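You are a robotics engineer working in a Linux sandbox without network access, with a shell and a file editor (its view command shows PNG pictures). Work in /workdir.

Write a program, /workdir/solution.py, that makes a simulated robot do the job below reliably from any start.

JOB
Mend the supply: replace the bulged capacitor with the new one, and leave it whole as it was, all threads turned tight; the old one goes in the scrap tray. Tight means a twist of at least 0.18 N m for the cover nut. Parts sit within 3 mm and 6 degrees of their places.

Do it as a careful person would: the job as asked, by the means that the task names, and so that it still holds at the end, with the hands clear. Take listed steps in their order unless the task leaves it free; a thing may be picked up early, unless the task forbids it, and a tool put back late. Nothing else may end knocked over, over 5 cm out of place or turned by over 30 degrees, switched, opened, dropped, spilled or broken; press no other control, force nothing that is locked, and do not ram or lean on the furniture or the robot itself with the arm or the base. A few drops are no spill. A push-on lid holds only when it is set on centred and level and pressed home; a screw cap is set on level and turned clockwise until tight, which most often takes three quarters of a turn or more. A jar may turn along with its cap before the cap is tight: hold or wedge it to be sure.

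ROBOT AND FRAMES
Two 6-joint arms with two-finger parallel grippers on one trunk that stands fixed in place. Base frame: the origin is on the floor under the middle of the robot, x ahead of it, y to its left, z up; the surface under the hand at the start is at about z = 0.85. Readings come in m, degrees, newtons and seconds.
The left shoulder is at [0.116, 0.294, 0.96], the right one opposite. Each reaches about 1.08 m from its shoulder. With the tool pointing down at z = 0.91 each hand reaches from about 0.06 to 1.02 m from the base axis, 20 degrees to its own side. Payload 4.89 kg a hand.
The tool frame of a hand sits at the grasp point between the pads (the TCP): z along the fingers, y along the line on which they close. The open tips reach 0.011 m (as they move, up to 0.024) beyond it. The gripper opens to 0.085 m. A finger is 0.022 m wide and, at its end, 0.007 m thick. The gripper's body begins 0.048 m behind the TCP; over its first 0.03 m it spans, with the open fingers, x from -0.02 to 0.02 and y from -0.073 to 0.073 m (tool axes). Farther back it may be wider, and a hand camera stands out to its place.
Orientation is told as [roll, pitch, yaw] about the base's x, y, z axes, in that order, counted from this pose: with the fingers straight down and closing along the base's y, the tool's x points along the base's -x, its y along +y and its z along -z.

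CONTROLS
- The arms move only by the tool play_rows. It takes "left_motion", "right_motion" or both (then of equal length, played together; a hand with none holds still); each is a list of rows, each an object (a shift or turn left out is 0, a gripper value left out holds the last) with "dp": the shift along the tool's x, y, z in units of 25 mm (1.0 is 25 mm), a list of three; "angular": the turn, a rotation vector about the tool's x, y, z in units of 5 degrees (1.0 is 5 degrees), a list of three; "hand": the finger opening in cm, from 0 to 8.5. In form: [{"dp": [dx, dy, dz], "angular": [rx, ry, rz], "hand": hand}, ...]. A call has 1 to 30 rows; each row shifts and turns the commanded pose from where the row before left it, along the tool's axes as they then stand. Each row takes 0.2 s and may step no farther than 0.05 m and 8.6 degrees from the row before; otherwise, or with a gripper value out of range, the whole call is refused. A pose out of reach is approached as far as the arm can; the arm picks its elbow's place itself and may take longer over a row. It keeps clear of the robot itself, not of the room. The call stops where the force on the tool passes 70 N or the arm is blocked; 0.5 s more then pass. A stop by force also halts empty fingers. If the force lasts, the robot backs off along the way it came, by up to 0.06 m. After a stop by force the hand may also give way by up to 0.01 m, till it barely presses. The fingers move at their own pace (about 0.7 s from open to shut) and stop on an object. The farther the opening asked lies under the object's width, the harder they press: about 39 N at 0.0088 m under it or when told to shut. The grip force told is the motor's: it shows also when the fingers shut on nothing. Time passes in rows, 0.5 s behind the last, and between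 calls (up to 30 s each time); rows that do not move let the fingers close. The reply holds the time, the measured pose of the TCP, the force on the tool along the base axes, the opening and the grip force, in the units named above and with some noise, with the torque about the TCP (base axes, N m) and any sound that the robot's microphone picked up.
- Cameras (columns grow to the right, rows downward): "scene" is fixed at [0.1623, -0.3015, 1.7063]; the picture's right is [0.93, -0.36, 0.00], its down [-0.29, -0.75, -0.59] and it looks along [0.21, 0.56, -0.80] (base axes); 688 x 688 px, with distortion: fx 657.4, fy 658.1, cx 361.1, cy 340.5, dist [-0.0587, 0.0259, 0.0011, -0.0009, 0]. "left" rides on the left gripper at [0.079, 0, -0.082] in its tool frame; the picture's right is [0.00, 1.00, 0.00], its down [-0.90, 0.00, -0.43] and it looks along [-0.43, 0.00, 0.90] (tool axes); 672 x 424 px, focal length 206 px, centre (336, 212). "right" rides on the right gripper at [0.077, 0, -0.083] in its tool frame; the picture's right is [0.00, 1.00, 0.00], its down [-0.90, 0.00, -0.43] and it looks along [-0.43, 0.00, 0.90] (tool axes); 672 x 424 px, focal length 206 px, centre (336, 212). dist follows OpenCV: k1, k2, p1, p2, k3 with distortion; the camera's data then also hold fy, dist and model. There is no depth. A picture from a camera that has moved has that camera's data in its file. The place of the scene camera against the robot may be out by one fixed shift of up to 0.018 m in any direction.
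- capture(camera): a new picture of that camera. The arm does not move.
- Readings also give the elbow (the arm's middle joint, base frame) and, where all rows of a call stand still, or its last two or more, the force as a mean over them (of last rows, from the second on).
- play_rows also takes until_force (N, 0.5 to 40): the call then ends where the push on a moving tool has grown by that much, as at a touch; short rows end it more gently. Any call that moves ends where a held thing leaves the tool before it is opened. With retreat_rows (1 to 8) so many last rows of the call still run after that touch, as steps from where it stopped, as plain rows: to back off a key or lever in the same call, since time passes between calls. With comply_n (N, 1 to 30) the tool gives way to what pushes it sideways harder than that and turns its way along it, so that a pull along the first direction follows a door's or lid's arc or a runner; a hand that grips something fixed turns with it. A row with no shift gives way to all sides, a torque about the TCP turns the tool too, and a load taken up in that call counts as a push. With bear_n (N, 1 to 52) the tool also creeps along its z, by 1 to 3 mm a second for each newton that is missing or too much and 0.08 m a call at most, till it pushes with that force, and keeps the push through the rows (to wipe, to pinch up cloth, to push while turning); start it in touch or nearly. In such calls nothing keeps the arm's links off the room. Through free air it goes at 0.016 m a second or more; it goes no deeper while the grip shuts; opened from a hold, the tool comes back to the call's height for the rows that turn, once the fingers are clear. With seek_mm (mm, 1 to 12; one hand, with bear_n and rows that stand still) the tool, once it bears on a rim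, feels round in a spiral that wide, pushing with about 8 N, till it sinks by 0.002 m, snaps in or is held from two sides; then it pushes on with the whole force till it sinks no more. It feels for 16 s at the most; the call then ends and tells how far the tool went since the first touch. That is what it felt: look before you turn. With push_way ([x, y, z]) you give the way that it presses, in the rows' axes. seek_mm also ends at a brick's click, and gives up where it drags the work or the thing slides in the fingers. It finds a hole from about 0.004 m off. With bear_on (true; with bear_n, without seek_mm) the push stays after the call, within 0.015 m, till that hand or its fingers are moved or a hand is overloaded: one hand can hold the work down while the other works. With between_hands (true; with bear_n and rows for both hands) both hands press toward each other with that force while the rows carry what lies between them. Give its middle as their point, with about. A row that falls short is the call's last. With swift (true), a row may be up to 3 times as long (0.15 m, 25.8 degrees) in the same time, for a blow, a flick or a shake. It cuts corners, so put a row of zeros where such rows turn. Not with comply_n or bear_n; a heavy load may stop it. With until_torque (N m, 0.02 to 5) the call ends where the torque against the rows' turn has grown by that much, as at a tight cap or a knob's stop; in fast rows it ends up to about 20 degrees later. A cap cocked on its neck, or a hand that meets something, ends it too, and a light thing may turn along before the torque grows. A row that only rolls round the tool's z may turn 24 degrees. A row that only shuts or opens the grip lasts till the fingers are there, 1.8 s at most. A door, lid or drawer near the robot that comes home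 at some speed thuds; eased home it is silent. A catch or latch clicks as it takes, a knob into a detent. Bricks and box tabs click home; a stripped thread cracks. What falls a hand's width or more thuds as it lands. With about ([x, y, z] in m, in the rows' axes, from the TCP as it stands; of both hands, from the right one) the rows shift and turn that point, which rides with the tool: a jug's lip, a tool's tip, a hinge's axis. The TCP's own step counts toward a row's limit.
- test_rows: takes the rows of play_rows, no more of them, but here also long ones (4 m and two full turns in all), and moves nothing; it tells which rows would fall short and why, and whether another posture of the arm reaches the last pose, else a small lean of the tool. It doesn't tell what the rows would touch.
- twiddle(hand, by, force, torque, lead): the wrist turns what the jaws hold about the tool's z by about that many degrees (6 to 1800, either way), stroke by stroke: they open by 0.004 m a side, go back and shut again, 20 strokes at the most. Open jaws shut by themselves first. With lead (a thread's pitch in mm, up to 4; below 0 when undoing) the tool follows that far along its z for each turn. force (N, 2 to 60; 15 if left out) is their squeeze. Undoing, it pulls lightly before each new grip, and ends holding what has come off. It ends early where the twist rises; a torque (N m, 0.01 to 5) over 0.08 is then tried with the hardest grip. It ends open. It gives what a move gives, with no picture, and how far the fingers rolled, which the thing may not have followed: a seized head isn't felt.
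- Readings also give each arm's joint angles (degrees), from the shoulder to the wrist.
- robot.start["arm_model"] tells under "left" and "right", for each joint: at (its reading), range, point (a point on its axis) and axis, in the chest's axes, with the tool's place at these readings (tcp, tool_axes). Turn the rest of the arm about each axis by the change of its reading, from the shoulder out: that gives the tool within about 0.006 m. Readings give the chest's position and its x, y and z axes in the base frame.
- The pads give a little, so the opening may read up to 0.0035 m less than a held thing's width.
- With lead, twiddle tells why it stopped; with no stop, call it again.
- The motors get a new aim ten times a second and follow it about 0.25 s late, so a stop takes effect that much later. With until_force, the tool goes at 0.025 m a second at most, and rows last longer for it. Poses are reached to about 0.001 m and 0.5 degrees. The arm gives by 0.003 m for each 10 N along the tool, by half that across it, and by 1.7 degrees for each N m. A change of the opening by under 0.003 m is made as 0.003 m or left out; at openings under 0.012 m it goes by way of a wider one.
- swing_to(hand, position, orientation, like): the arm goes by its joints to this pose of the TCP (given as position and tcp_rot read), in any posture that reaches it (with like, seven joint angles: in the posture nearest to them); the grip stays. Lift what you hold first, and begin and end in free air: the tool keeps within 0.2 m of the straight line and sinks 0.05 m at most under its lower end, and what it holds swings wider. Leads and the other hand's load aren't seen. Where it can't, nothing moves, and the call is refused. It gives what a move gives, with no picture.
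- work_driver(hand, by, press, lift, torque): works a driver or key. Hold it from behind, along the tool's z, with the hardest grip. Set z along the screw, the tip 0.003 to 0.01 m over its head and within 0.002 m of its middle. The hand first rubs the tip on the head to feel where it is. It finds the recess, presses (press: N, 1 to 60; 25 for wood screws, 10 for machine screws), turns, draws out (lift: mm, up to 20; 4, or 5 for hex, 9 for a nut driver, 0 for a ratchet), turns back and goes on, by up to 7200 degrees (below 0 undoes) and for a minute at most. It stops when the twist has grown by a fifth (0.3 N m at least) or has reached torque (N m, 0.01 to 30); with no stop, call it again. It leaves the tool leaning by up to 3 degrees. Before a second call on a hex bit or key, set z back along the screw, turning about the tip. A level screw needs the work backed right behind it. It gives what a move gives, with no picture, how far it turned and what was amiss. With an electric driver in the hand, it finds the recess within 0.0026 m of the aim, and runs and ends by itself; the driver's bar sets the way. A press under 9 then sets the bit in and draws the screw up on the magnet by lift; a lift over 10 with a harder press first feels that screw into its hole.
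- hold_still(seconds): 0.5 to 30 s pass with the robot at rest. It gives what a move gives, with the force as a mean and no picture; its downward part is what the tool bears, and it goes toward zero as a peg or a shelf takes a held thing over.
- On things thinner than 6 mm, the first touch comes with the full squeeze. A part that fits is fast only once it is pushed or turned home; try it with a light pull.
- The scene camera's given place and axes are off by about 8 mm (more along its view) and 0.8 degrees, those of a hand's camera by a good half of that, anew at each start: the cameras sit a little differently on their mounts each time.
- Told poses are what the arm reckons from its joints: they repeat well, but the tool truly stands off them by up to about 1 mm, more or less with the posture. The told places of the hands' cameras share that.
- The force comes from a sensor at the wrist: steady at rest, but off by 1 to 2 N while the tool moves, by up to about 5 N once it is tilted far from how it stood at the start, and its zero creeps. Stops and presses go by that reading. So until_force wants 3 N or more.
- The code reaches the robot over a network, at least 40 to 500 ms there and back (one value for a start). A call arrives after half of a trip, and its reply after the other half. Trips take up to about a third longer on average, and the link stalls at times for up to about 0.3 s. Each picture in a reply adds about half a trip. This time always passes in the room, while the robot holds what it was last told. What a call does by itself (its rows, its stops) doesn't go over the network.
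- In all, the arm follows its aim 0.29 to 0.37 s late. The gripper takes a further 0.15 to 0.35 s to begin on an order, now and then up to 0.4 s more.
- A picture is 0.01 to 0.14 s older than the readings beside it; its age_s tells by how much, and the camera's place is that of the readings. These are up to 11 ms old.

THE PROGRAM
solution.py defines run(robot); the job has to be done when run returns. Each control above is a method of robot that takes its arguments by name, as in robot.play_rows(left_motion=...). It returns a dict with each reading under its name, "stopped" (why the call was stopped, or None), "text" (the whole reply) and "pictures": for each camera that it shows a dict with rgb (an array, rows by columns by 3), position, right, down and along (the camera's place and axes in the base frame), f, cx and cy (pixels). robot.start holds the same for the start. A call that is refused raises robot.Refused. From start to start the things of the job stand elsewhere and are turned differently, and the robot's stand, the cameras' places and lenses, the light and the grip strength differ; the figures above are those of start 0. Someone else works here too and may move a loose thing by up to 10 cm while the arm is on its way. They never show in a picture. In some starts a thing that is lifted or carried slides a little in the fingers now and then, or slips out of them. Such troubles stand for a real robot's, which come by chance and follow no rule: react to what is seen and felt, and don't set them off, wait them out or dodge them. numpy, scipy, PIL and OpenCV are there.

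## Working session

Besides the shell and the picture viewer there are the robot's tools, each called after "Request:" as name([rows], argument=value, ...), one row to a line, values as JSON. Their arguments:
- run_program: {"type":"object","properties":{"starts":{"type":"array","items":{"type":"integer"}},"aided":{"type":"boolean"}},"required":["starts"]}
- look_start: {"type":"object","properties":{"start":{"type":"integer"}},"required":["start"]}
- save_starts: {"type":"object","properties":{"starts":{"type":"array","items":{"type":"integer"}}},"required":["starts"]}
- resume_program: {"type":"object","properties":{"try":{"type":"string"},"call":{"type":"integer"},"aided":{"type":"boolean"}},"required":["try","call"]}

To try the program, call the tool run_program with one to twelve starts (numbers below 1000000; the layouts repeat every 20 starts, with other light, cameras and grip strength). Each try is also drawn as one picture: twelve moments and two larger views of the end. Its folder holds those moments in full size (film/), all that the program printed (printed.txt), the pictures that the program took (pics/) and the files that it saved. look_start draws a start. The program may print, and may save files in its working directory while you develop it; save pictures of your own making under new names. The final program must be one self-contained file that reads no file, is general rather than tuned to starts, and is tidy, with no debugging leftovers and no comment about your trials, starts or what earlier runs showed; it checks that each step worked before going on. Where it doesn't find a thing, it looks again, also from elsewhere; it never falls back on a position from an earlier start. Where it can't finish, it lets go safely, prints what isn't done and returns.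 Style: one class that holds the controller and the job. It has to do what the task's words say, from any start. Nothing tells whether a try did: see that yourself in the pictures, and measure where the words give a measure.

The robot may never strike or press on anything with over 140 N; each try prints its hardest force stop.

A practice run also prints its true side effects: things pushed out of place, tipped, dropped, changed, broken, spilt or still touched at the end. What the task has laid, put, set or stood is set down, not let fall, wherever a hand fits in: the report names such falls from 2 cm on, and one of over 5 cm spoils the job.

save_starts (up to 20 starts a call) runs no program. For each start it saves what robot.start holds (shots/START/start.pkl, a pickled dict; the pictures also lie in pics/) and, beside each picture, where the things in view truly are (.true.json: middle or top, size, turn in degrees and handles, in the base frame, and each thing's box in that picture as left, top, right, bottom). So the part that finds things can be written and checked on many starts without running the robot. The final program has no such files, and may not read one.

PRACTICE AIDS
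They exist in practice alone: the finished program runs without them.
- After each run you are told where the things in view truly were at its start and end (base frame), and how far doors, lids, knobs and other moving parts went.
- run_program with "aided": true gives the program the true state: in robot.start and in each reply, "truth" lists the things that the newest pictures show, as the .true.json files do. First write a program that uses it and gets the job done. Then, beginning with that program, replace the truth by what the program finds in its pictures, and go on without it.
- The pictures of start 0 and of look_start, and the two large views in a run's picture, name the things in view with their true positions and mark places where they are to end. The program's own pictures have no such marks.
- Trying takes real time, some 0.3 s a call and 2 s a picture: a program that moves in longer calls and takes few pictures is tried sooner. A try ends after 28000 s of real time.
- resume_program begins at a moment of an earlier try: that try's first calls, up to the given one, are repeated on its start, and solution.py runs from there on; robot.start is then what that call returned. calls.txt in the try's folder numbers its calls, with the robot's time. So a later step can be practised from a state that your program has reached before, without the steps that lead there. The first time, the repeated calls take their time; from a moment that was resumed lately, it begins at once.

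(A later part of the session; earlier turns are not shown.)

```bash
cd /workdir; ls; cat dev/lib0.py; cat solution.py; ls runs
```

```text
dev
pics
runs
shots
solution.py
start0
import numpy as np, cv2, time
from scipy.spatial.transform import Rotation as Rot
R0=np.diag([-1.,1,-1])
def rpy(r,p,y): return Rot.from_euler('xyz',[r,p,y],degrees=True).as_matrix()@R0
def torpy(R): return Rot.from_matrix(R@R0).as_euler('xyz',degrees=True)
class B:
    def __init__(s,robot):
        s.r=robot; s.s=dict(robot.start); s.n=0; s.last={}
        s.cmd={h:s.pose(h) for h in('left','right')}
    def pose(s,h): return np.array(s.s[h+'_position'],float), rpy(*s.s[h+'_tcp_rot'])
    def call(s,name,verbose=False,**k):
        o=getattr(s.r,name)(**k); s.s.update(o); s.last=o
        if verbose: print('>>',name,{a:b for a,b in k.items() if 'motion' not in a},'\n',o['text'])
        return o
    def brief(s,h,tag=''):
        print(tag,'t',s.s['time_s'],h,s.s[h+'_position'],s.s[h+'_tcp_rot'],'F',s.s[h+'_force'],'M',s.s[h+'_moment'],'w',s.s[h+'_grip_width'],s.s[h+'_gripper_force'],'stop',str(s.s['stopped'])[:30], s.last.get('heard',''))
    def rows(s,h,p,R,step=0.03,ang=8,hand=None):
        p0,Ra=s.pose(h)
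        rv=Rot.from_matrix(Ra.T@R).as_rotvec()
        n=int(max(1,np.ceil(np.linalg.norm(p-p0)/step),np.ceil(np.degrees(np.linalg.norm(rv))/ang)))
        out=[];Rc=Ra
        for i in range(n):
            row={'dp':list(map(float,Rc.T@(p-p0)/n/0.025)),'angular':list(map(float,np.degrees(rv)/n/5))}
            if hand is not None: row['hand']=hand
            out.append(row); Rc=Rc@Rot.from_rotvec(rv/n).as_matrix()
        return out
    def go(s,h,p,R=None,step=0.03,ang=8,hand=None,verbose=False,**k):
        if R is None: R=s.pose(h)[1]
        rows=s.rows(h,np.array(p,float),R,step,ang,hand)
        for i in range(0,len(rows),30):
            o=s.call('play_rows',verbose,**{h+'_motion':rows[i:i+30]},**k)
            if o['stopped']: break
        s.brief(h,'go %s'%np.round(p,4))
        return o
    def grip(s,h,w,verbose=False):
        o=s.call('play_rows',verbose,**{h+'_motion':[{'hand':w}]}); s.brief(h,'grip'); return o
    def cap(s,c):
        return s.call('capture',camera=c)['pictures'][c]
    def truth(s,name):
        return [t for t in s.s.get('truth',[]) if name in t['name']]
def short(o):
    return ' | '.join(l for l in o['text'].split('\n') if not any(l.startswith(k) for k in('left_','right_','chest','time_s','right joints','left joints')))
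def unwind(b,h,yaw_to,p=None):
    k=h+" joints allow a turn about the tool's z of"
    j=b.s[h+'_joint angles'][6]; print('j7',j,b.s.get(k))
    yaw=b.s[h+'_tcp_rot'][2]
    d=(yaw_to-yaw+180)%360-180
    sg=-1 if h=='right' else 1
    best=min((d,d-360,d+360),key=lambda x:abs(j+sg*-x*-1*-1*-1) if False else abs(j+(-x if h=='right' else x)))
    n=int(np.ceil(abs(best)/20))
    if n: b.call('play_rows',**{h+'_motion':[{'angular':[0,0,-best/n/5]}]*n})
    b.brief(h,'unwound'); print(b.s[h+'_joint angles'])
def Rx(a): return Rot.from_euler('x',a,degrees=True).as_matrix()
def Ry(a): return Rot.from_euler('y',a,degrees=True).as_matrix()
def Rz(a): return Rot.from_euler('z',a,degrees=True).as_matrix()
def fine(b,h,p,R,n=4,tol=0.00025,log=False):
    for i in range(n):
        q,Q=b.pose(h); e=q-p; a=np.degrees(Rot.from_matrix(Q@R.T).as_rotvec())
        if log: print('    err',np.round(e*1000,1),np.round(a,1))
        if np.linalg.norm(e)<tol and np.abs(a).max()<0.3: break
        b.call('play_rows',**{h+'_motion':b.rows(h,p,R)})
import numpy as np, cv2, time
from scipy.spatial.transform import Rotation as Rot
R0=np.diag([-1.,1,-1])
def rpy(r,p,y): return Rot.from_euler('xyz',[r,p,y],degrees=True).as_matrix()@R0
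def torpy(R): return Rot.from_matrix(R@R0).as_euler('xyz',degrees=True)
class B:
    def __init__(s,robot):
        s.r=robot; s.s=dict(robot.start); s.n=0; s.last={}
        s.cmd={h:s.pose(h) for h in('left','right')}
    def pose(s,h): return np.array(s.s[h+'_position'],float), rpy(*s.s[h+'_tcp_rot'])
    def call(s,name,verbose=False,**k):
        o=getattr(s.r,name)(**k); s.s.update(o); s.last=o
        if verbose: print('>>',name,{a:b for a,b in k.items() if 'motion' not in a},'\n',o['text'])
        return o
    def brief(s,h,tag=''):
        print(tag,'t',s.s['time_s'],h,s.s[h+'_position'],s.s[h+'_tcp_rot'],'F',s.s[h+'_force'],'M',s.s[h+'_moment'],'w',s.s[h+'_grip_width'],s.s[h+'_gripper_force'],'stop',str(s.s['stopped'])[:30], s.last.get('heard',''))
    def rows(s,h,p,R,step=0.03,ang=8,hand=None):
        p0,Ra=s.pose(h)
        rv=Rot.from_matrix(Ra.T@R).as_rotvec()
        n=int(max(1,np.ceil(np.linalg.norm(p-p0)/step),np.ceil(np.degrees(np.linalg.norm(rv))/ang)))
        out=[];Rc=Ra
        for i in range(n):
            row={'dp':list(map(float,Rc.T@(p-p0)/n/0.025)),'angular':list(map(float,np.degrees(rv)/n/5))}
            if hand is not None: row['hand']=hand
            out.append(row); Rc=Rc@Rot.from_rotvec(rv/n).as_matrix()
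        return out
    def go(s,h,p,R=None,step=0.03,ang=8,hand=None,verbose=False,**k):
        if R is None: R=s.pose(h)[1]
        rows=s.rows(h,np.array(p,float),R,step,ang,hand)
        for i in range(0,len(rows),30):
            o=s.call('play_rows',verbose,**{h+'_motion':rows[i:i+30]},**k)
            if o['stopped']: break
        s.brief(h,'go %s'%np.round(p,4))
        return o
    def grip(s,h,w,verbose=False):
        o=s.call('play_rows',verbose,**{h+'_motion':[{'hand':w}]}); s.brief(h,'grip'); return o
    def cap(s,c):
        return s.call('capture',camera=c)['pictures'][c]
    def truth(s,name):
        return [t for t in s.s.get('truth',[]) if name in t['name']]
def short(o):
    return ' | '.join(l for l in o['text'].split('\n') if not any(l.startswith(k) for k in('left_','right_','chest','time_s','right joints','left joints')))
def unwind(b,h,yaw_to,p=None):
    k=h+" joints allow a turn about the tool's z of"
    j=b.s[h+'_joint angles'][6]; print('j7',j,b.s.get(k))
    yaw=b.s[h+'_tcp_rot'][2]
    d=(yaw_to-yaw+180)%360-180
    sg=-1 if h=='right' else 1
    best=min((d,d-360,d+360),key=lambda x:abs(j+sg*-x*-1*-1*-1) if False else abs(j+(-x if h=='right' else x)))
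    n=int(np.ceil(abs(best)/20))
    if n: b.call('play_rows',**{h+'_motion':[{'angular':[0,0,-best/n/5]}]*n})
    b.brief(h,'unwound'); print(b.s[h+'_joint angles'])
def Rx(a): return Rot.from_euler('x',a,degrees=True).as_matrix()
def Ry(a): return Rot.from_euler('y',a,degrees=True).as_matrix()
def Rz(a): return Rot.from_euler('z',a,degrees=True).as_matrix()
def fine(b,h,p,R,n=4,tol=0.00025,log=False):
    for i in range(n):
        q,Q=b.pose(h); e=q-p; a=np.degrees(Rot.from_matrix(Q@R.T).as_rotvec())
        if log: print('    err',np.round(e*1000,1),np.round(a,1))
        if np.linalg.norm(e)<tol and np.abs(a).max()<0.3: break
        b.call('play_rows',**{h+'_motion':b.rows(h,p,R)})
def run(robot):
    b=B(robot); b.brief=lambda *a,**k:None
    T=robot.start['truth']
    g=lambda n:[t for t in T if n in t['name']]
    C=np.array(g('capacitor cover')[0]['centre']); C[2]=0
    b.go('left',[0.45,0.48,1.15],rpy(0,0,0),step=0.045)
    for h,sg in (('right',1),('left',-1)):
        P=[([0.05,-0.12*sg,1.12],0,0),([0.06,0,0.99],0,0),([0.04,0.03*sg,1.0],30*sg,0),([0.04,-0.03*sg,1.02],-25*sg,0),([0,-0.05*sg,1.0],0,-90*sg),(None,0,0),([0,0.05*sg,1.0],0,90*sg),([-0.05,0,1.01],0,170*sg),(None,0,80*sg)]
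        for d,t,y in P:
            if d is None: b.go(h,b.pose(h)[0],rpy(0,0,y)); continue
            o=b.go(h,C+d,Rx(t)@rpy(0,0,y),step=0.04); b.cap(h)
            print(h,b.s[h+'_position'],b.s[h+'_tcp_rot'],b.s[h+'_joint angles'],short(o))
        b.go(h,[0.45,-0.48*sg,1.15],rpy(0,0,0),step=0.045)
002_start8
003_start8
004_start8
005_start8
006_start8
007_start8
008_start8
009_start8
010_start8
011_start8
012_start8
013_start8
014_start11
014_start12
014_start15
014_start3
014_start6
014_start8
```

```bash
cd /workdir; cat dev/mont.py; cat dev/summ.py; ls runs/014_start8 runs/014_start8/pics; cat runs/014_start8/pics/003_right.json; cat shots/0/pics/*right*.true.json | head -120
```

```text
import sys,glob
from PIL import Image, ImageDraw
def mont(files,out,cols=3,scale=1,crop=None):
    ims=[]
    for f in files:
        im=Image.open(f).convert('RGB')
        if crop: im=im.crop(crop)
        if scale!=1: im=im.resize((int(im.width*scale),int(im.height*scale)),Image.LANCZOS)
        ImageDraw.Draw(im).text((3,3),'/'.join(f.split('/')[-3:]).replace('/pics',''),fill=(255,0,255))
        ims.append(im)
    w=max(i.width for i in ims);h=max(i.height for i in ims)
    W=Image.new('RGB',(w*min(cols,len(ims)),h*((len(ims)+cols-1)//cols)))
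    for i,im in enumerate(ims): W.paste(im,((i%cols)*w,(i//cols)*h))
    W.save(out)
if __name__=='__main__':
    import argparse
    a=argparse.ArgumentParser(); a.add_argument('f',nargs='+'); a.add_argument('-o',default='/workdir/dev/m.png'); a.add_argument('-c',type=int,default=3); a.add_argument('-s',type=float,default=1); a.add_argument('-k',default=None)
    a=a.parse_args(); mont(a.f,a.o,a.c,a.s,tuple(map(int,a.k.split(','))) if a.k else None)
import json,pickle
for s in range(20):
    seen={}
    for c in ('scene','right','left'):
        for t in json.load(open(f'shots/{s}/pics/000_{c}.true.json'))['things']:
            seen[(t['name'],tuple(t.get('centre',t.get('top'))))]=t
    st=pickle.load(open(f'shots/{s}/start.pkl','rb'))
    print('==',s,'L',st['left_position'],st['left_tcp_rot'],'R',st['right_position'],st['right_tcp_rot'],'chest',st['chest position'],'scene',st['pictures']['scene']['position'])
    oth=[]
    for (n,c),t in seen.items():
        if any(k in n for k in ('capacitor cover','smoothing','new cap','nut','scrap','bulged')):
            print('   ',n,c,t.get('size'),t.get('yaw'),t.get('tilt'),t.get('foot_top_z'))
        else: oth.append(n)
    if s<3: print('    others',set(oth))
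runs/014_start8:
calls.txt
film
film.png
pics
printed.txt
solution.py

runs/014_start8/pics:
000_left.json
000_left.png
000_right.json
000_right.png
000_scene.json
000_scene.png
003_right.json
003_right.png
006_right.json
006_right.png
008_right.json
008_right.png
011_right.json
011_right.png
013_right.json
013_right.png
017_right.json
017_right.png
020_right.json
020_right.png
025_left.json
025_left.png
028_left.json
028_left.png
030_left.json
030_left.png
033_left.json
033_left.png
035_left.json
035_left.png
039_left.json
039_left.png
042_left.json
042_left.png
{"position": [0.4384, -0.1096, 1.2023], "right": [0.0004, 1.0, 0.0009], "down": [0.9032, -0.0008, 0.4292], "along": [0.4292, 0.0007, -0.9032], "f": 206.1, "cx": 336.0, "cy": 212.0, "age_s": 0.045}{"time_s": 0.0, "things": [{"name": "capacitor cover", "centre": [0.366, 0.06, 0.908], "size": [0.194, 0.044, 0.024], "yaw": -90.0, "tilt": 0, "foot_top_z": [0.896, 0.92], "box": [359, 78, 498, 114]}, {"name": "smoothing capacitor", "centre": [0.366, 0.106, 0.89], "size": [0.025, 0.025, 0.047], "yaw": -90.0, "tilt": 0, "foot_top_z": [0.866, 0.913]}, {"name": "new capacitor", "centre": [0.284, -0.046, 0.862], "size": [0.025, 0.025, 0.047], "yaw": -28.0, "tilt": 90, "foot_top_z": [0.85, 0.875], "box": [341, 14, 368, 56]}, {"name": "cover nut", "centre": [0.366, 0.142, 0.928], "size": [0.026, 0.026, 0.016], "yaw": -90.0, "tilt": 0, "foot_top_z": [0.92, 0.936], "box": [476, 85, 500, 107]}, {"name": "cover nut", "centre": [0.366, -0.022, 0.928], "size": [0.026, 0.026, 0.016], "yaw": -90.0, "tilt": 0, "foot_top_z": [0.92, 0.936], "box": [362, 84, 381, 106]}, {"name": "scrap tray", "top": [0.428, 0.281, 0.854], "size": [0.1, 0.08], "yaw": 121.0}, {"name": "tester cover", "centre": [0.564, -0.078, 0.92], "handles": [[0.528, -0.078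, 0.923]], "moves": "turns", "axis": [0.0, 1.0, 0.0], "pivot": [0.613, -0.078, 0.904], "now": -0.0, "shut_open": [0.0, 100.0], "box": [310, 197, 354, 240]}, {"name": "1000 microfarad 16 volt radial capacitor", "centre": [0.57, 0.501, 0.86], "size": [0.021, 0.013, 0.013], "yaw": 0.0, "tilt": 0, "foot_top_z": [0.854, 0.867], "box": [595, 203, 610, 214]}, {"name": "1000 microfarad 16 volt radial capacitor", "centre": [0.57, 0.475, 0.86], "size": [0.021, 0.013, 0.013], "yaw": 8.0, "tilt": 0, "foot_top_z": [0.854, 0.867], "box": [584, 203, 597, 214]}, {"name": "print key", "centre": [0.581, 0.335, 0.907], "handles": [[0.581, 0.335, 0.908]], "moves": "slides", "axis": [0.0, 0.0, -1.0], "now": -0.0, "shut_open": [0.0, 0.002], "box": [536, 218, 549, 228]}, {"name": "1000 microfarad 16 volt radial capacitor", "centre": [0.57, 0.449, 0.86], "size": [0.021, 0.013, 0.013], "yaw": 16.0, "tilt": 0, "foot_top_z": [0.854, 0.867], "box": [573, 203, 584, 214]}, {"name": "reject tray", "centre": [0.57, 0.475, 0.861], "size": [0.11, 0.08, 0.022], "yaw": -90.0, "tilt": 0, "foot_top_z": [0.85, 0.872], "box": [556, 190, 632, 227]}, {"name": "tester start key", "centre": [0.558, -0.165, 0.902], "handles": [[0.558, -0.165, 0.903]], "moves": "slides", "axis": [0.0, 0.0, -1.0], "now": -0.0, "shut_open": [0.0, 0.002], "box": [281, 205, 293, 216]}, {"name": "tester switch", "centre": [0.555, -0.213, 0.908], "handles": [[0.555, -0.213, 0.91]], "moves": "slides", "axis": [0.0, -1.0, 0.0], "now": 0.0, "shut_open": [0.0, 0.014], "box": [256, 206, 265, 215]}, {"name": "rubber stamp", "centre": [0.69, 0.6, 0.889], "size": [0.062, 0.032, 0.078], "yaw": -90.0, "tilt": 0, "foot_top_z": [0.85, 0.928], "handles": [[0.69, 0.6, 0.911]], "box": [596, 247, 657, 276]}, {"name": "weighing tray", "centre": [0.675, 0.475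, 0.861], "size": [0.11, 0.08, 0.022], "yaw": -90.0, "tilt": 0, "foot_top_z": [0.85, 0.872], "box": [537, 233, 603, 266]}]}
```

```bash
cd /workdir; python3 dev/mont.py runs/014_start8/pics/0{03,06,08,11,13,17}_right.png -c 2
```

```text
(no output)
```

View /workdir/dev/m.png

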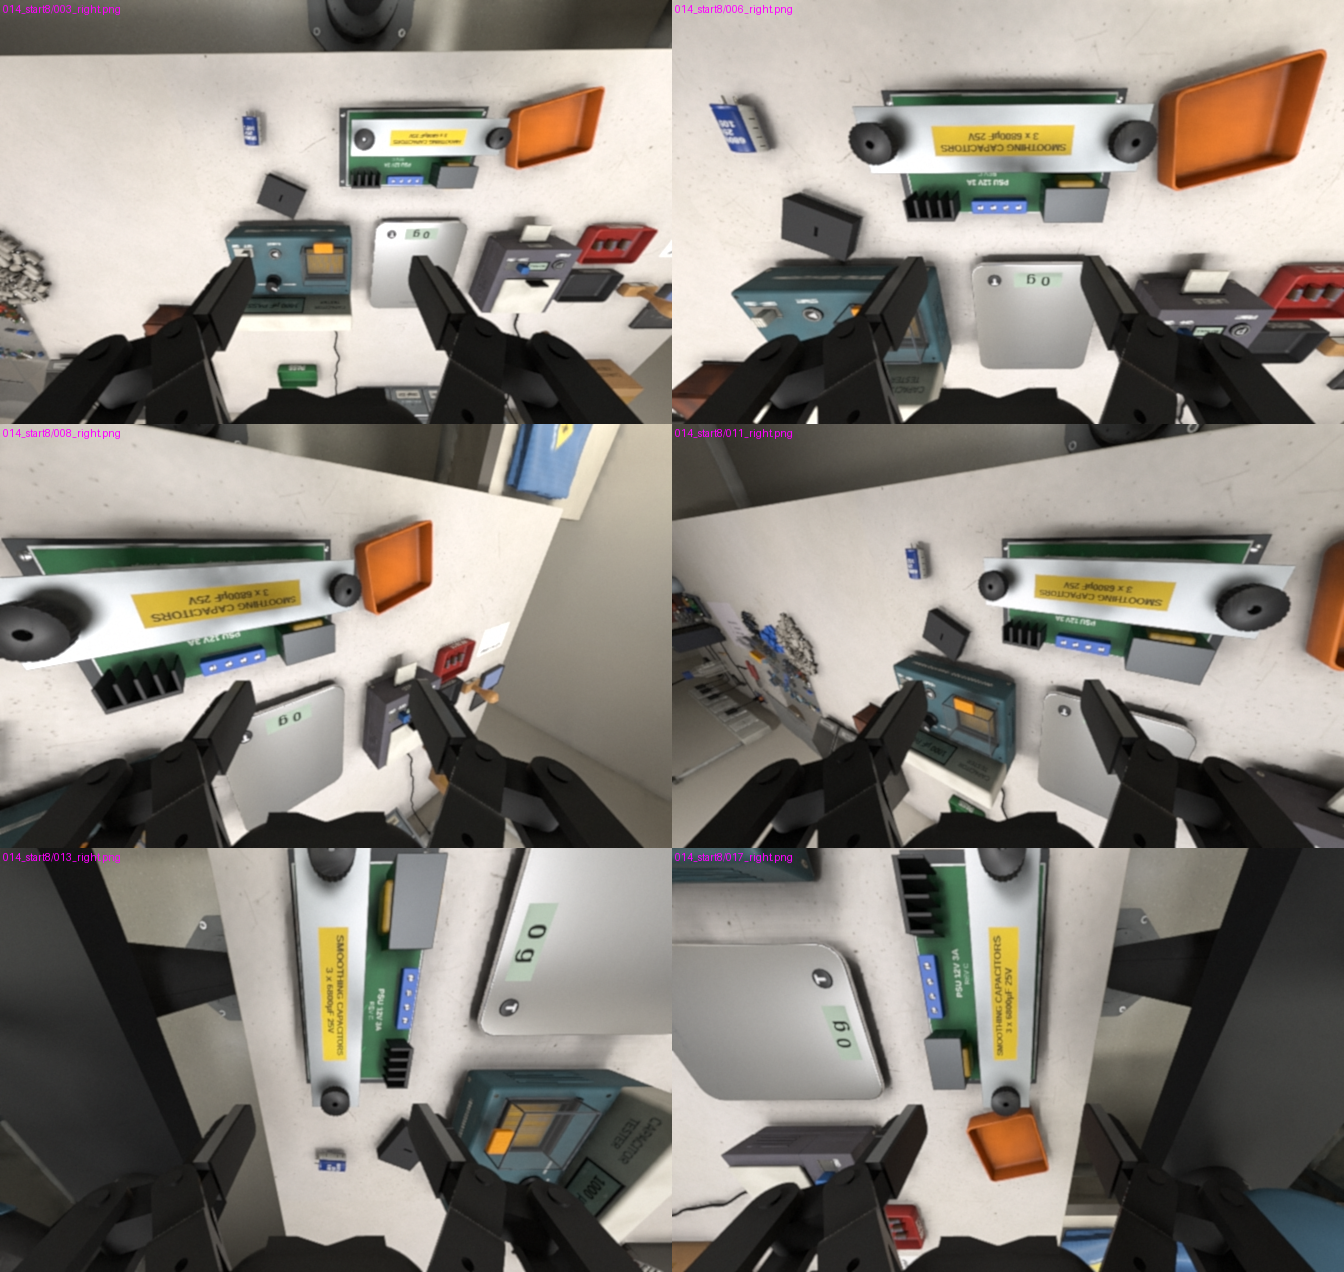

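```bash
cd /workdir; python3 dev/mont.py runs/014_start{11,6,15,12,3}/pics/006_right.png runs/014_start11/pics/028_left.png -c 2
```

```text
(no output)
```

View /workdir/dev/m.png

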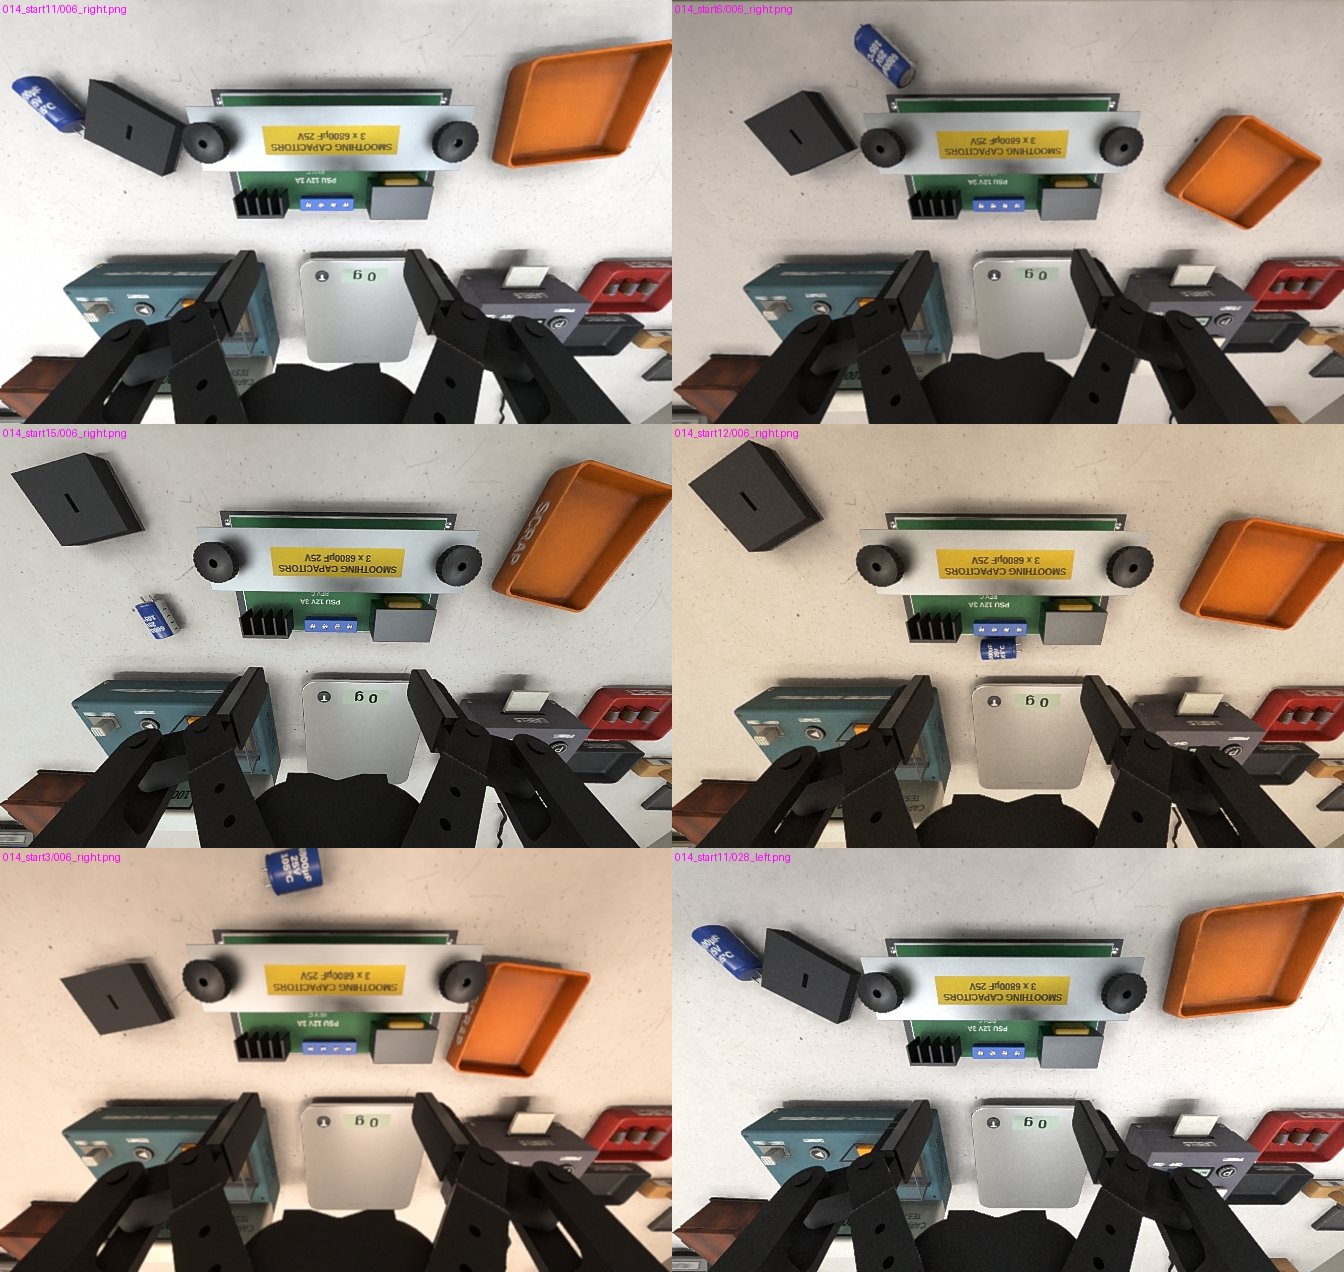

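```bash
cd /workdir; cat > dev/v0.py <<'EOF'
import numpy as np, cv2, json, glob, re, os
from scipy.spatial.transform import Rotation as Rot
from scipy.optimize import least_squares
from scipy.ndimage import map_coordinates
R0=np.diag([-1.,1,-1])
def rpy(r,p,y): return Rot.from_euler('xyz',[r,p,y],degrees=True).as_matrix()@R0
def load(f):
    d=json.load(open(f.replace('.png','.json'))); d['rgb']=cv2.imread(f)[:,:,::-1].copy(); d['file']=f
    return d
def campose(d):
    M=np.array([d['right'],d['down'],d['along']]).T
    u,_,vt=np.linalg.svd(M)
    return np.array(d['position']),u@vt
def yellowness(rgb):
    a=rgb.astype(np.float32)
    return (np.minimum(a[...,0],a[...,1]*1.15)-a[...,2])/(a[...,0]+20)
def label(d):
    rgb=d['rgb']; hsv=cv2.cvtColor(rgb,cv2.COLOR_RGB2HSV)
    m=((hsv[...,0]>=18)&(hsv[...,0]<=35)&(hsv[...,1]>120)&(hsv[...,2]>90)).astype(np.uint8)
    m=cv2.morphologyEx(m,cv2.MORPH_CLOSE,np.ones((3,3),np.uint8))
    cs,_=cv2.findContours(m,cv2.RETR_EXTERNAL,cv2.CHAIN_APPROX_NONE)
    c=max(cs,key=cv2.contourArea); h=cv2.convexHull(c)
    q=cv2.approxPolyN(h,4,ensure_convex=True).reshape(-1,2).astype(float)
    if cv2.contourArea(q.astype(np.float32),True)<0: q=q[::-1]
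    B=rgb[...,2].astype(np.float32)
    for it in range(2):
        L=[]
        for i in range(4):
            a,b=q[i],q[(i+1)%4]; n=int(np.linalg.norm(b-a)); t=(b-a)/np.linalg.norm(b-a); nr=np.array([t[1],-t[0]])
            s=np.linspace(0.12,0.88,max(n//2,6)); o=np.arange(-3,3.01,0.25)
            P=a+(b-a)*s[:,None,None]+o[None,:,None]*nr
            v=map_coordinates(B,[P[...,1],P[...,0]],order=1,mode='nearest')
            lo=v[:,:3].mean(1,keepdims=True); hi=v[:,-3:].mean(1,keepdims=True)
            fr=(v-lo)/(hi-lo)
            e=o[-1]-np.trapezoid(fr,o,axis=1)
            pts=a+(b-a)*s[:,None]+e[:,None]*nr
            vx,vy,x0,y0=cv2.fitLine(pts.astype(np.float32),cv2.DIST_HUBER,0.3,0.001,0.001).ravel()
            L.append(np.array([vy,-vx,vx*y0-vy*x0],float))
        q=np.array([(lambda x:x[:2]/x[2])(np.cross(L[i-1],L[i])) for i in range(4)])
    return q
def proj(P,p,R,f,cx,cy):
    X=(P-p)@R
    return np.stack([cx+f*X[...,0]/X[...,2],cy+f*X[...,1]/X[...,2]],-1)
def onplane(uv,p,R,f,cx,cy,z):
    r=np.concatenate([(uv-[cx,cy])/f,np.ones(uv.shape[:-1]+(1,))],-1)@R.T
    return p+r*((z-p[2])/r[...,2:3])
EOF
cat > dev/c1.py <<'EOF'
from v0 import *
np.set_printoptions(precision=2,suppress=True,linewidth=200)
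import sys
for s in (8,11,6,15,12,3):
  T=[t for t in json.load(open(f'../shots/{s}/pics/000_right.true.json'))['things'] if t['name']=='capacitor cover'][0]
  for h in ('right','left'):
    fs=sorted(glob.glob(f'../runs/014_start{s}/pics/*_{h}.png'))[1:]
    D=[load(f) for f in fs]; V=[]
    for d in D:
        q=label(d); p,R=campose(d); W=onplane(q,p,R,d['f'],d['cx'],d['cy'],0.92); c=W.mean(0)
        k=np.argsort(np.arctan2(W[:,1]-c[1],W[:,0]-c[0])); V.append((q[k],p,R,d))
    def res(x,free):
        dr=Rot.from_rotvec(x[3:6]).as_matrix(); w,l=x[10:12]
        P=np.array([[-w,-l,0],[w,-l,0],[w,l,0],[-w,l,0]])/2@Rot.from_euler('z',x[9]).as_matrix().T+x[6:9]
        e=x[12:15] if free else [0,0,0]
        return np.concatenate([(proj(P,p+R@x[:3],R@dr,d['f']+e[0],d['cx']+e[1]-.5,d['cy']+e[2]-.5)-q).ravel() for q,p,R,d in V])
    for free in (0,1):
        x0=np.r_[np.zeros(6),c,0,.027,.082,0,0,0]
        r=least_squares(res,x0,args=(free,),x_scale=[.001]*3+[.01]*3+[.001]*3+[.01,.001,.001,1,1,1]); x=r.x
        print(s,h[0],'rms %.2f'%np.sqrt(np.mean(r.fun**2)),'dp',x[:3]*1e3,'dr',np.degrees(x[3:6]),'C-true',(x[6:9]-np.r_[T['centre'][:2],0.92])*1e3,'yaw %.2f'%np.degrees(x[9]),x[10:12]*1e3,x[12:] if free else D[0]['f'])
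EOF
cd dev; python3 c1.py
```

```text
8 r rms 0.27 dp [ 2.69 -0.89  4.82] dr [ 0.45 -0.13  0.36] C-true [-0.33 -0.27  0.99] yaw 0.04 [19.12 94.59] 206.1
8 r rms 0.25 dp [ 3.39 -1.07  5.16] dr [ 0.14 -0.14  0.39] C-true [-0.34 -0.23  0.36] yaw -0.03 [19.19 94.97] [-1.05  0.91  0.97]
8 l rms 0.19 dp [ 1.2  -2.61  3.5 ] dr [ 0.2   0.26 -0.09] C-true [0.48 0.3  0.82] yaw 0.12 [19.8  95.68] 206.1
8 l rms 0.17 dp [ 1.78 -2.32  2.55] dr [ 0.4   0.16 -0.09] C-true [0.49 0.32 0.96] yaw 0.08 [19.78 95.56] [ 1.81  0.39 -0.36]
11 r rms 0.25 dp [ 1.76 -0.37 -1.36] dr [-0.2   0.44  0.38] C-true [-0.32  0.68  0.15] yaw -0.06 [19.45 95.15] 206.1
11 r rms 0.22 dp [ 1.89 -0.61 -0.23] dr [-0.65  0.32  0.36] C-true [-0.35  0.67  0.22] yaw -0.08 [19.4  94.96] [-1.91 -0.33  1.35]
11 l rms 0.19 dp [ 3.22 -3.31 -5.03] dr [-0.63 -0.02 -0.25] C-true [-0.55 -0.16  0.13] yaw -0.08 [19.62 95.13] 206.1
11 l rms 0.18 dp [ 3.1  -3.5  -4.21] dr [-0.3   0.09 -0.2 ] C-true [-0.54 -0.14  0.73] yaw -0.09 [19.6  94.92] [-0.92  0.35 -1.68]
6 r rms 0.19 dp [ 3.23 -1.31 -7.72] dr [-0.21  0.34  0.58] C-true [-0.26  0.21  0.59] yaw -0.07 [19.33 94.87] 206.1
6 r rms 0.17 dp [ 4.13 -1.78 -6.38] dr [-0.22  0.19  0.56] C-true [-0.26  0.25  0.5 ] yaw -0.13 [19.39 95.09] [-2.24  0.53 -0.69]
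6 l rms 0.18 dp [-0.95 -0.46  5.83] dr [ 0.34 -0.14  0.57] C-true [0.24 0.11 0.56] yaw -0.21 [19.3  94.85] 206.1
6 l rms 0.17 dp [-1.4  -0.73  6.56] dr [ 0.46 -0.04  0.59] C-true [0.25 0.1  0.69] yaw -0.19 [19.32 94.91] [-1.24 -0.23 -0.9 ]
15 r rms 0.19 dp [-1.15  2.19 -4.19] dr [-0.17  0.   -0.78] C-true [ 0.03 -0.48  0.26] yaw -0.06 [19.76 95.46] 206.1
15 r rms 0.19 dp [-1.27  2.14 -3.83] dr [-0.19 -0.05 -0.8 ] C-true [ 0.02 -0.5   0.51] yaw -0.05 [19.72 95.28] [-0.42 -0.37 -0.03]
15 l rms 0.18 dp [4.23 1.81 3.83] dr [-0.24 -0.11  0.25] C-true [-1.05  0.02 -0.53] yaw -0.11 [19.53 95.41] 206.1
15 l rms 0.17 dp [3.78 1.52 4.6 ] dr [-0.1  -0.02  0.28] C-true [-1.04  0.01 -0.32] yaw -0.09 [19.55 95.44] [-1.25 -0.22 -1.09]
12 r rms 0.21 dp [-0.4  -0.36  0.27] dr [ 0.02  0.34 -0.2 ] C-true [-0.98 -0.82  0.21] yaw -0.03 [19.57 95.18] 206.1
12 r rms 0.20 dp [-0.65 -0.33  0.3 ] dr [ 0.21  0.33 -0.23] C-true [-0.98 -0.84  0.58] yaw 0.00 [19.54 94.99] [ 0.23 -0.41 -0.74]
12 l rms 0.19 dp [ 0.81 -1.99  1.04] dr [ 0.26 -0.07 -0.21] C-true [-0.47 -0.79  0.25] yaw -0.07 [19.48 95.11] 206.1
12 l rms 0.18 dp [ 0.62 -1.97  0.63] dr [ 0.52 -0.11 -0.22] C-true [-0.45 -0.81  0.1 ] yaw -0.06 [19.54 95.34] [ 0.61 -0.45 -1.  ]
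3 r rms 0.22 dp [-1.03  3.16  2.64] dr [-0.25  0.14 -0.01] C-true [-0.65 -0.1  -0.4 ] yaw -0.04 [19.45 95.49] 206.1
3 r rms 0.22 dp [-1.01  3.03  3.1 ] dr [-0.16  0.08 -0.04] C-true [-0.65 -0.11 -0.1 ] yaw -0.03 [19.43 95.36] [-0.58 -0.26 -0.56]
3 l rms 0.15 dp [-0.89 -0.44 -0.02] dr [ 0.17 -0.43 -0.25] C-true [-0.14 -0.42  0.94] yaw 0.05 [19.09 94.46] 206.1
3 l rms 0.14 dp [-1.37 -0.6   0.3 ] dr [ 0.12 -0.4  -0.26] C-true [-0.14 -0.45  0.71] yaw 0.08 [19.13 94.67] [-0.75 -0.51 -0.05]
```

```bash
cd /workdir; ls runs/00[2-7]_start8/pics/*.png | tr '\n' ' ' | sed 's/runs\///g; s/_start8\/pics//g'; python3 dev/mont.py $(ls runs/004_start8/pics/*.png | grep -v 000_ | head -8) -c 2
```

```text
002/000_left.png 002/000_right.png 002/000_scene.png 002/002_right.png 002/005_right.png 002/007_right.png 002/009_right.png 002/012_right.png 002/014_right.png 002/016_right.png 002/019_right.png 002/021_right.png 002/024_right.png 003/000_left.png 003/000_right.png 003/000_scene.png 003/037_right.png 003/039_right.png 003/042_right.png 003/045_right.png 003/048_right.png 003/051_right.png 003/053_right.png 003/054_scene.png 004/055_scene.png 004/062_right.png 004/079_right.png 004/082_right.png 004/084_right.png 004/087_right.png 004/089_right.png 004/091_right.png 004/093_right.png 004/094_scene.png 004/099_right.png 004/101_right.png 004/103_right.png 004/105_right.png 004/107_right.png 004/109_right.png 004/112_right.png 004/113_scene.png 005/115_scene.png 005/119_right.png 005/121_right.png 005/131_right.png 005/132_scene.png 005/135_right.png 005/137_right.png 005/139_right.png 005/142_right.png 005/144_right.png 005/148_right.png 005/152_right.png 005/156_right.png 005/158_right.png 006/161_right.png 006/166_right.png 006/168_right.png 006/170_right.png 006/175_left.png 006/176_right.png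 006/177_scene.png 006/179_left.png 006/180_right.png 006/182_left.png 006/183_right.png 006/184_scene.png 006/186_left.png 006/187_right.png 006/189_left.png 006/190_right.png 006/192_left.png 006/193_right.png 007/196_right.png 007/202_left.png 007/204_left.png 007/205_scene.png 007/289_left.png 
```

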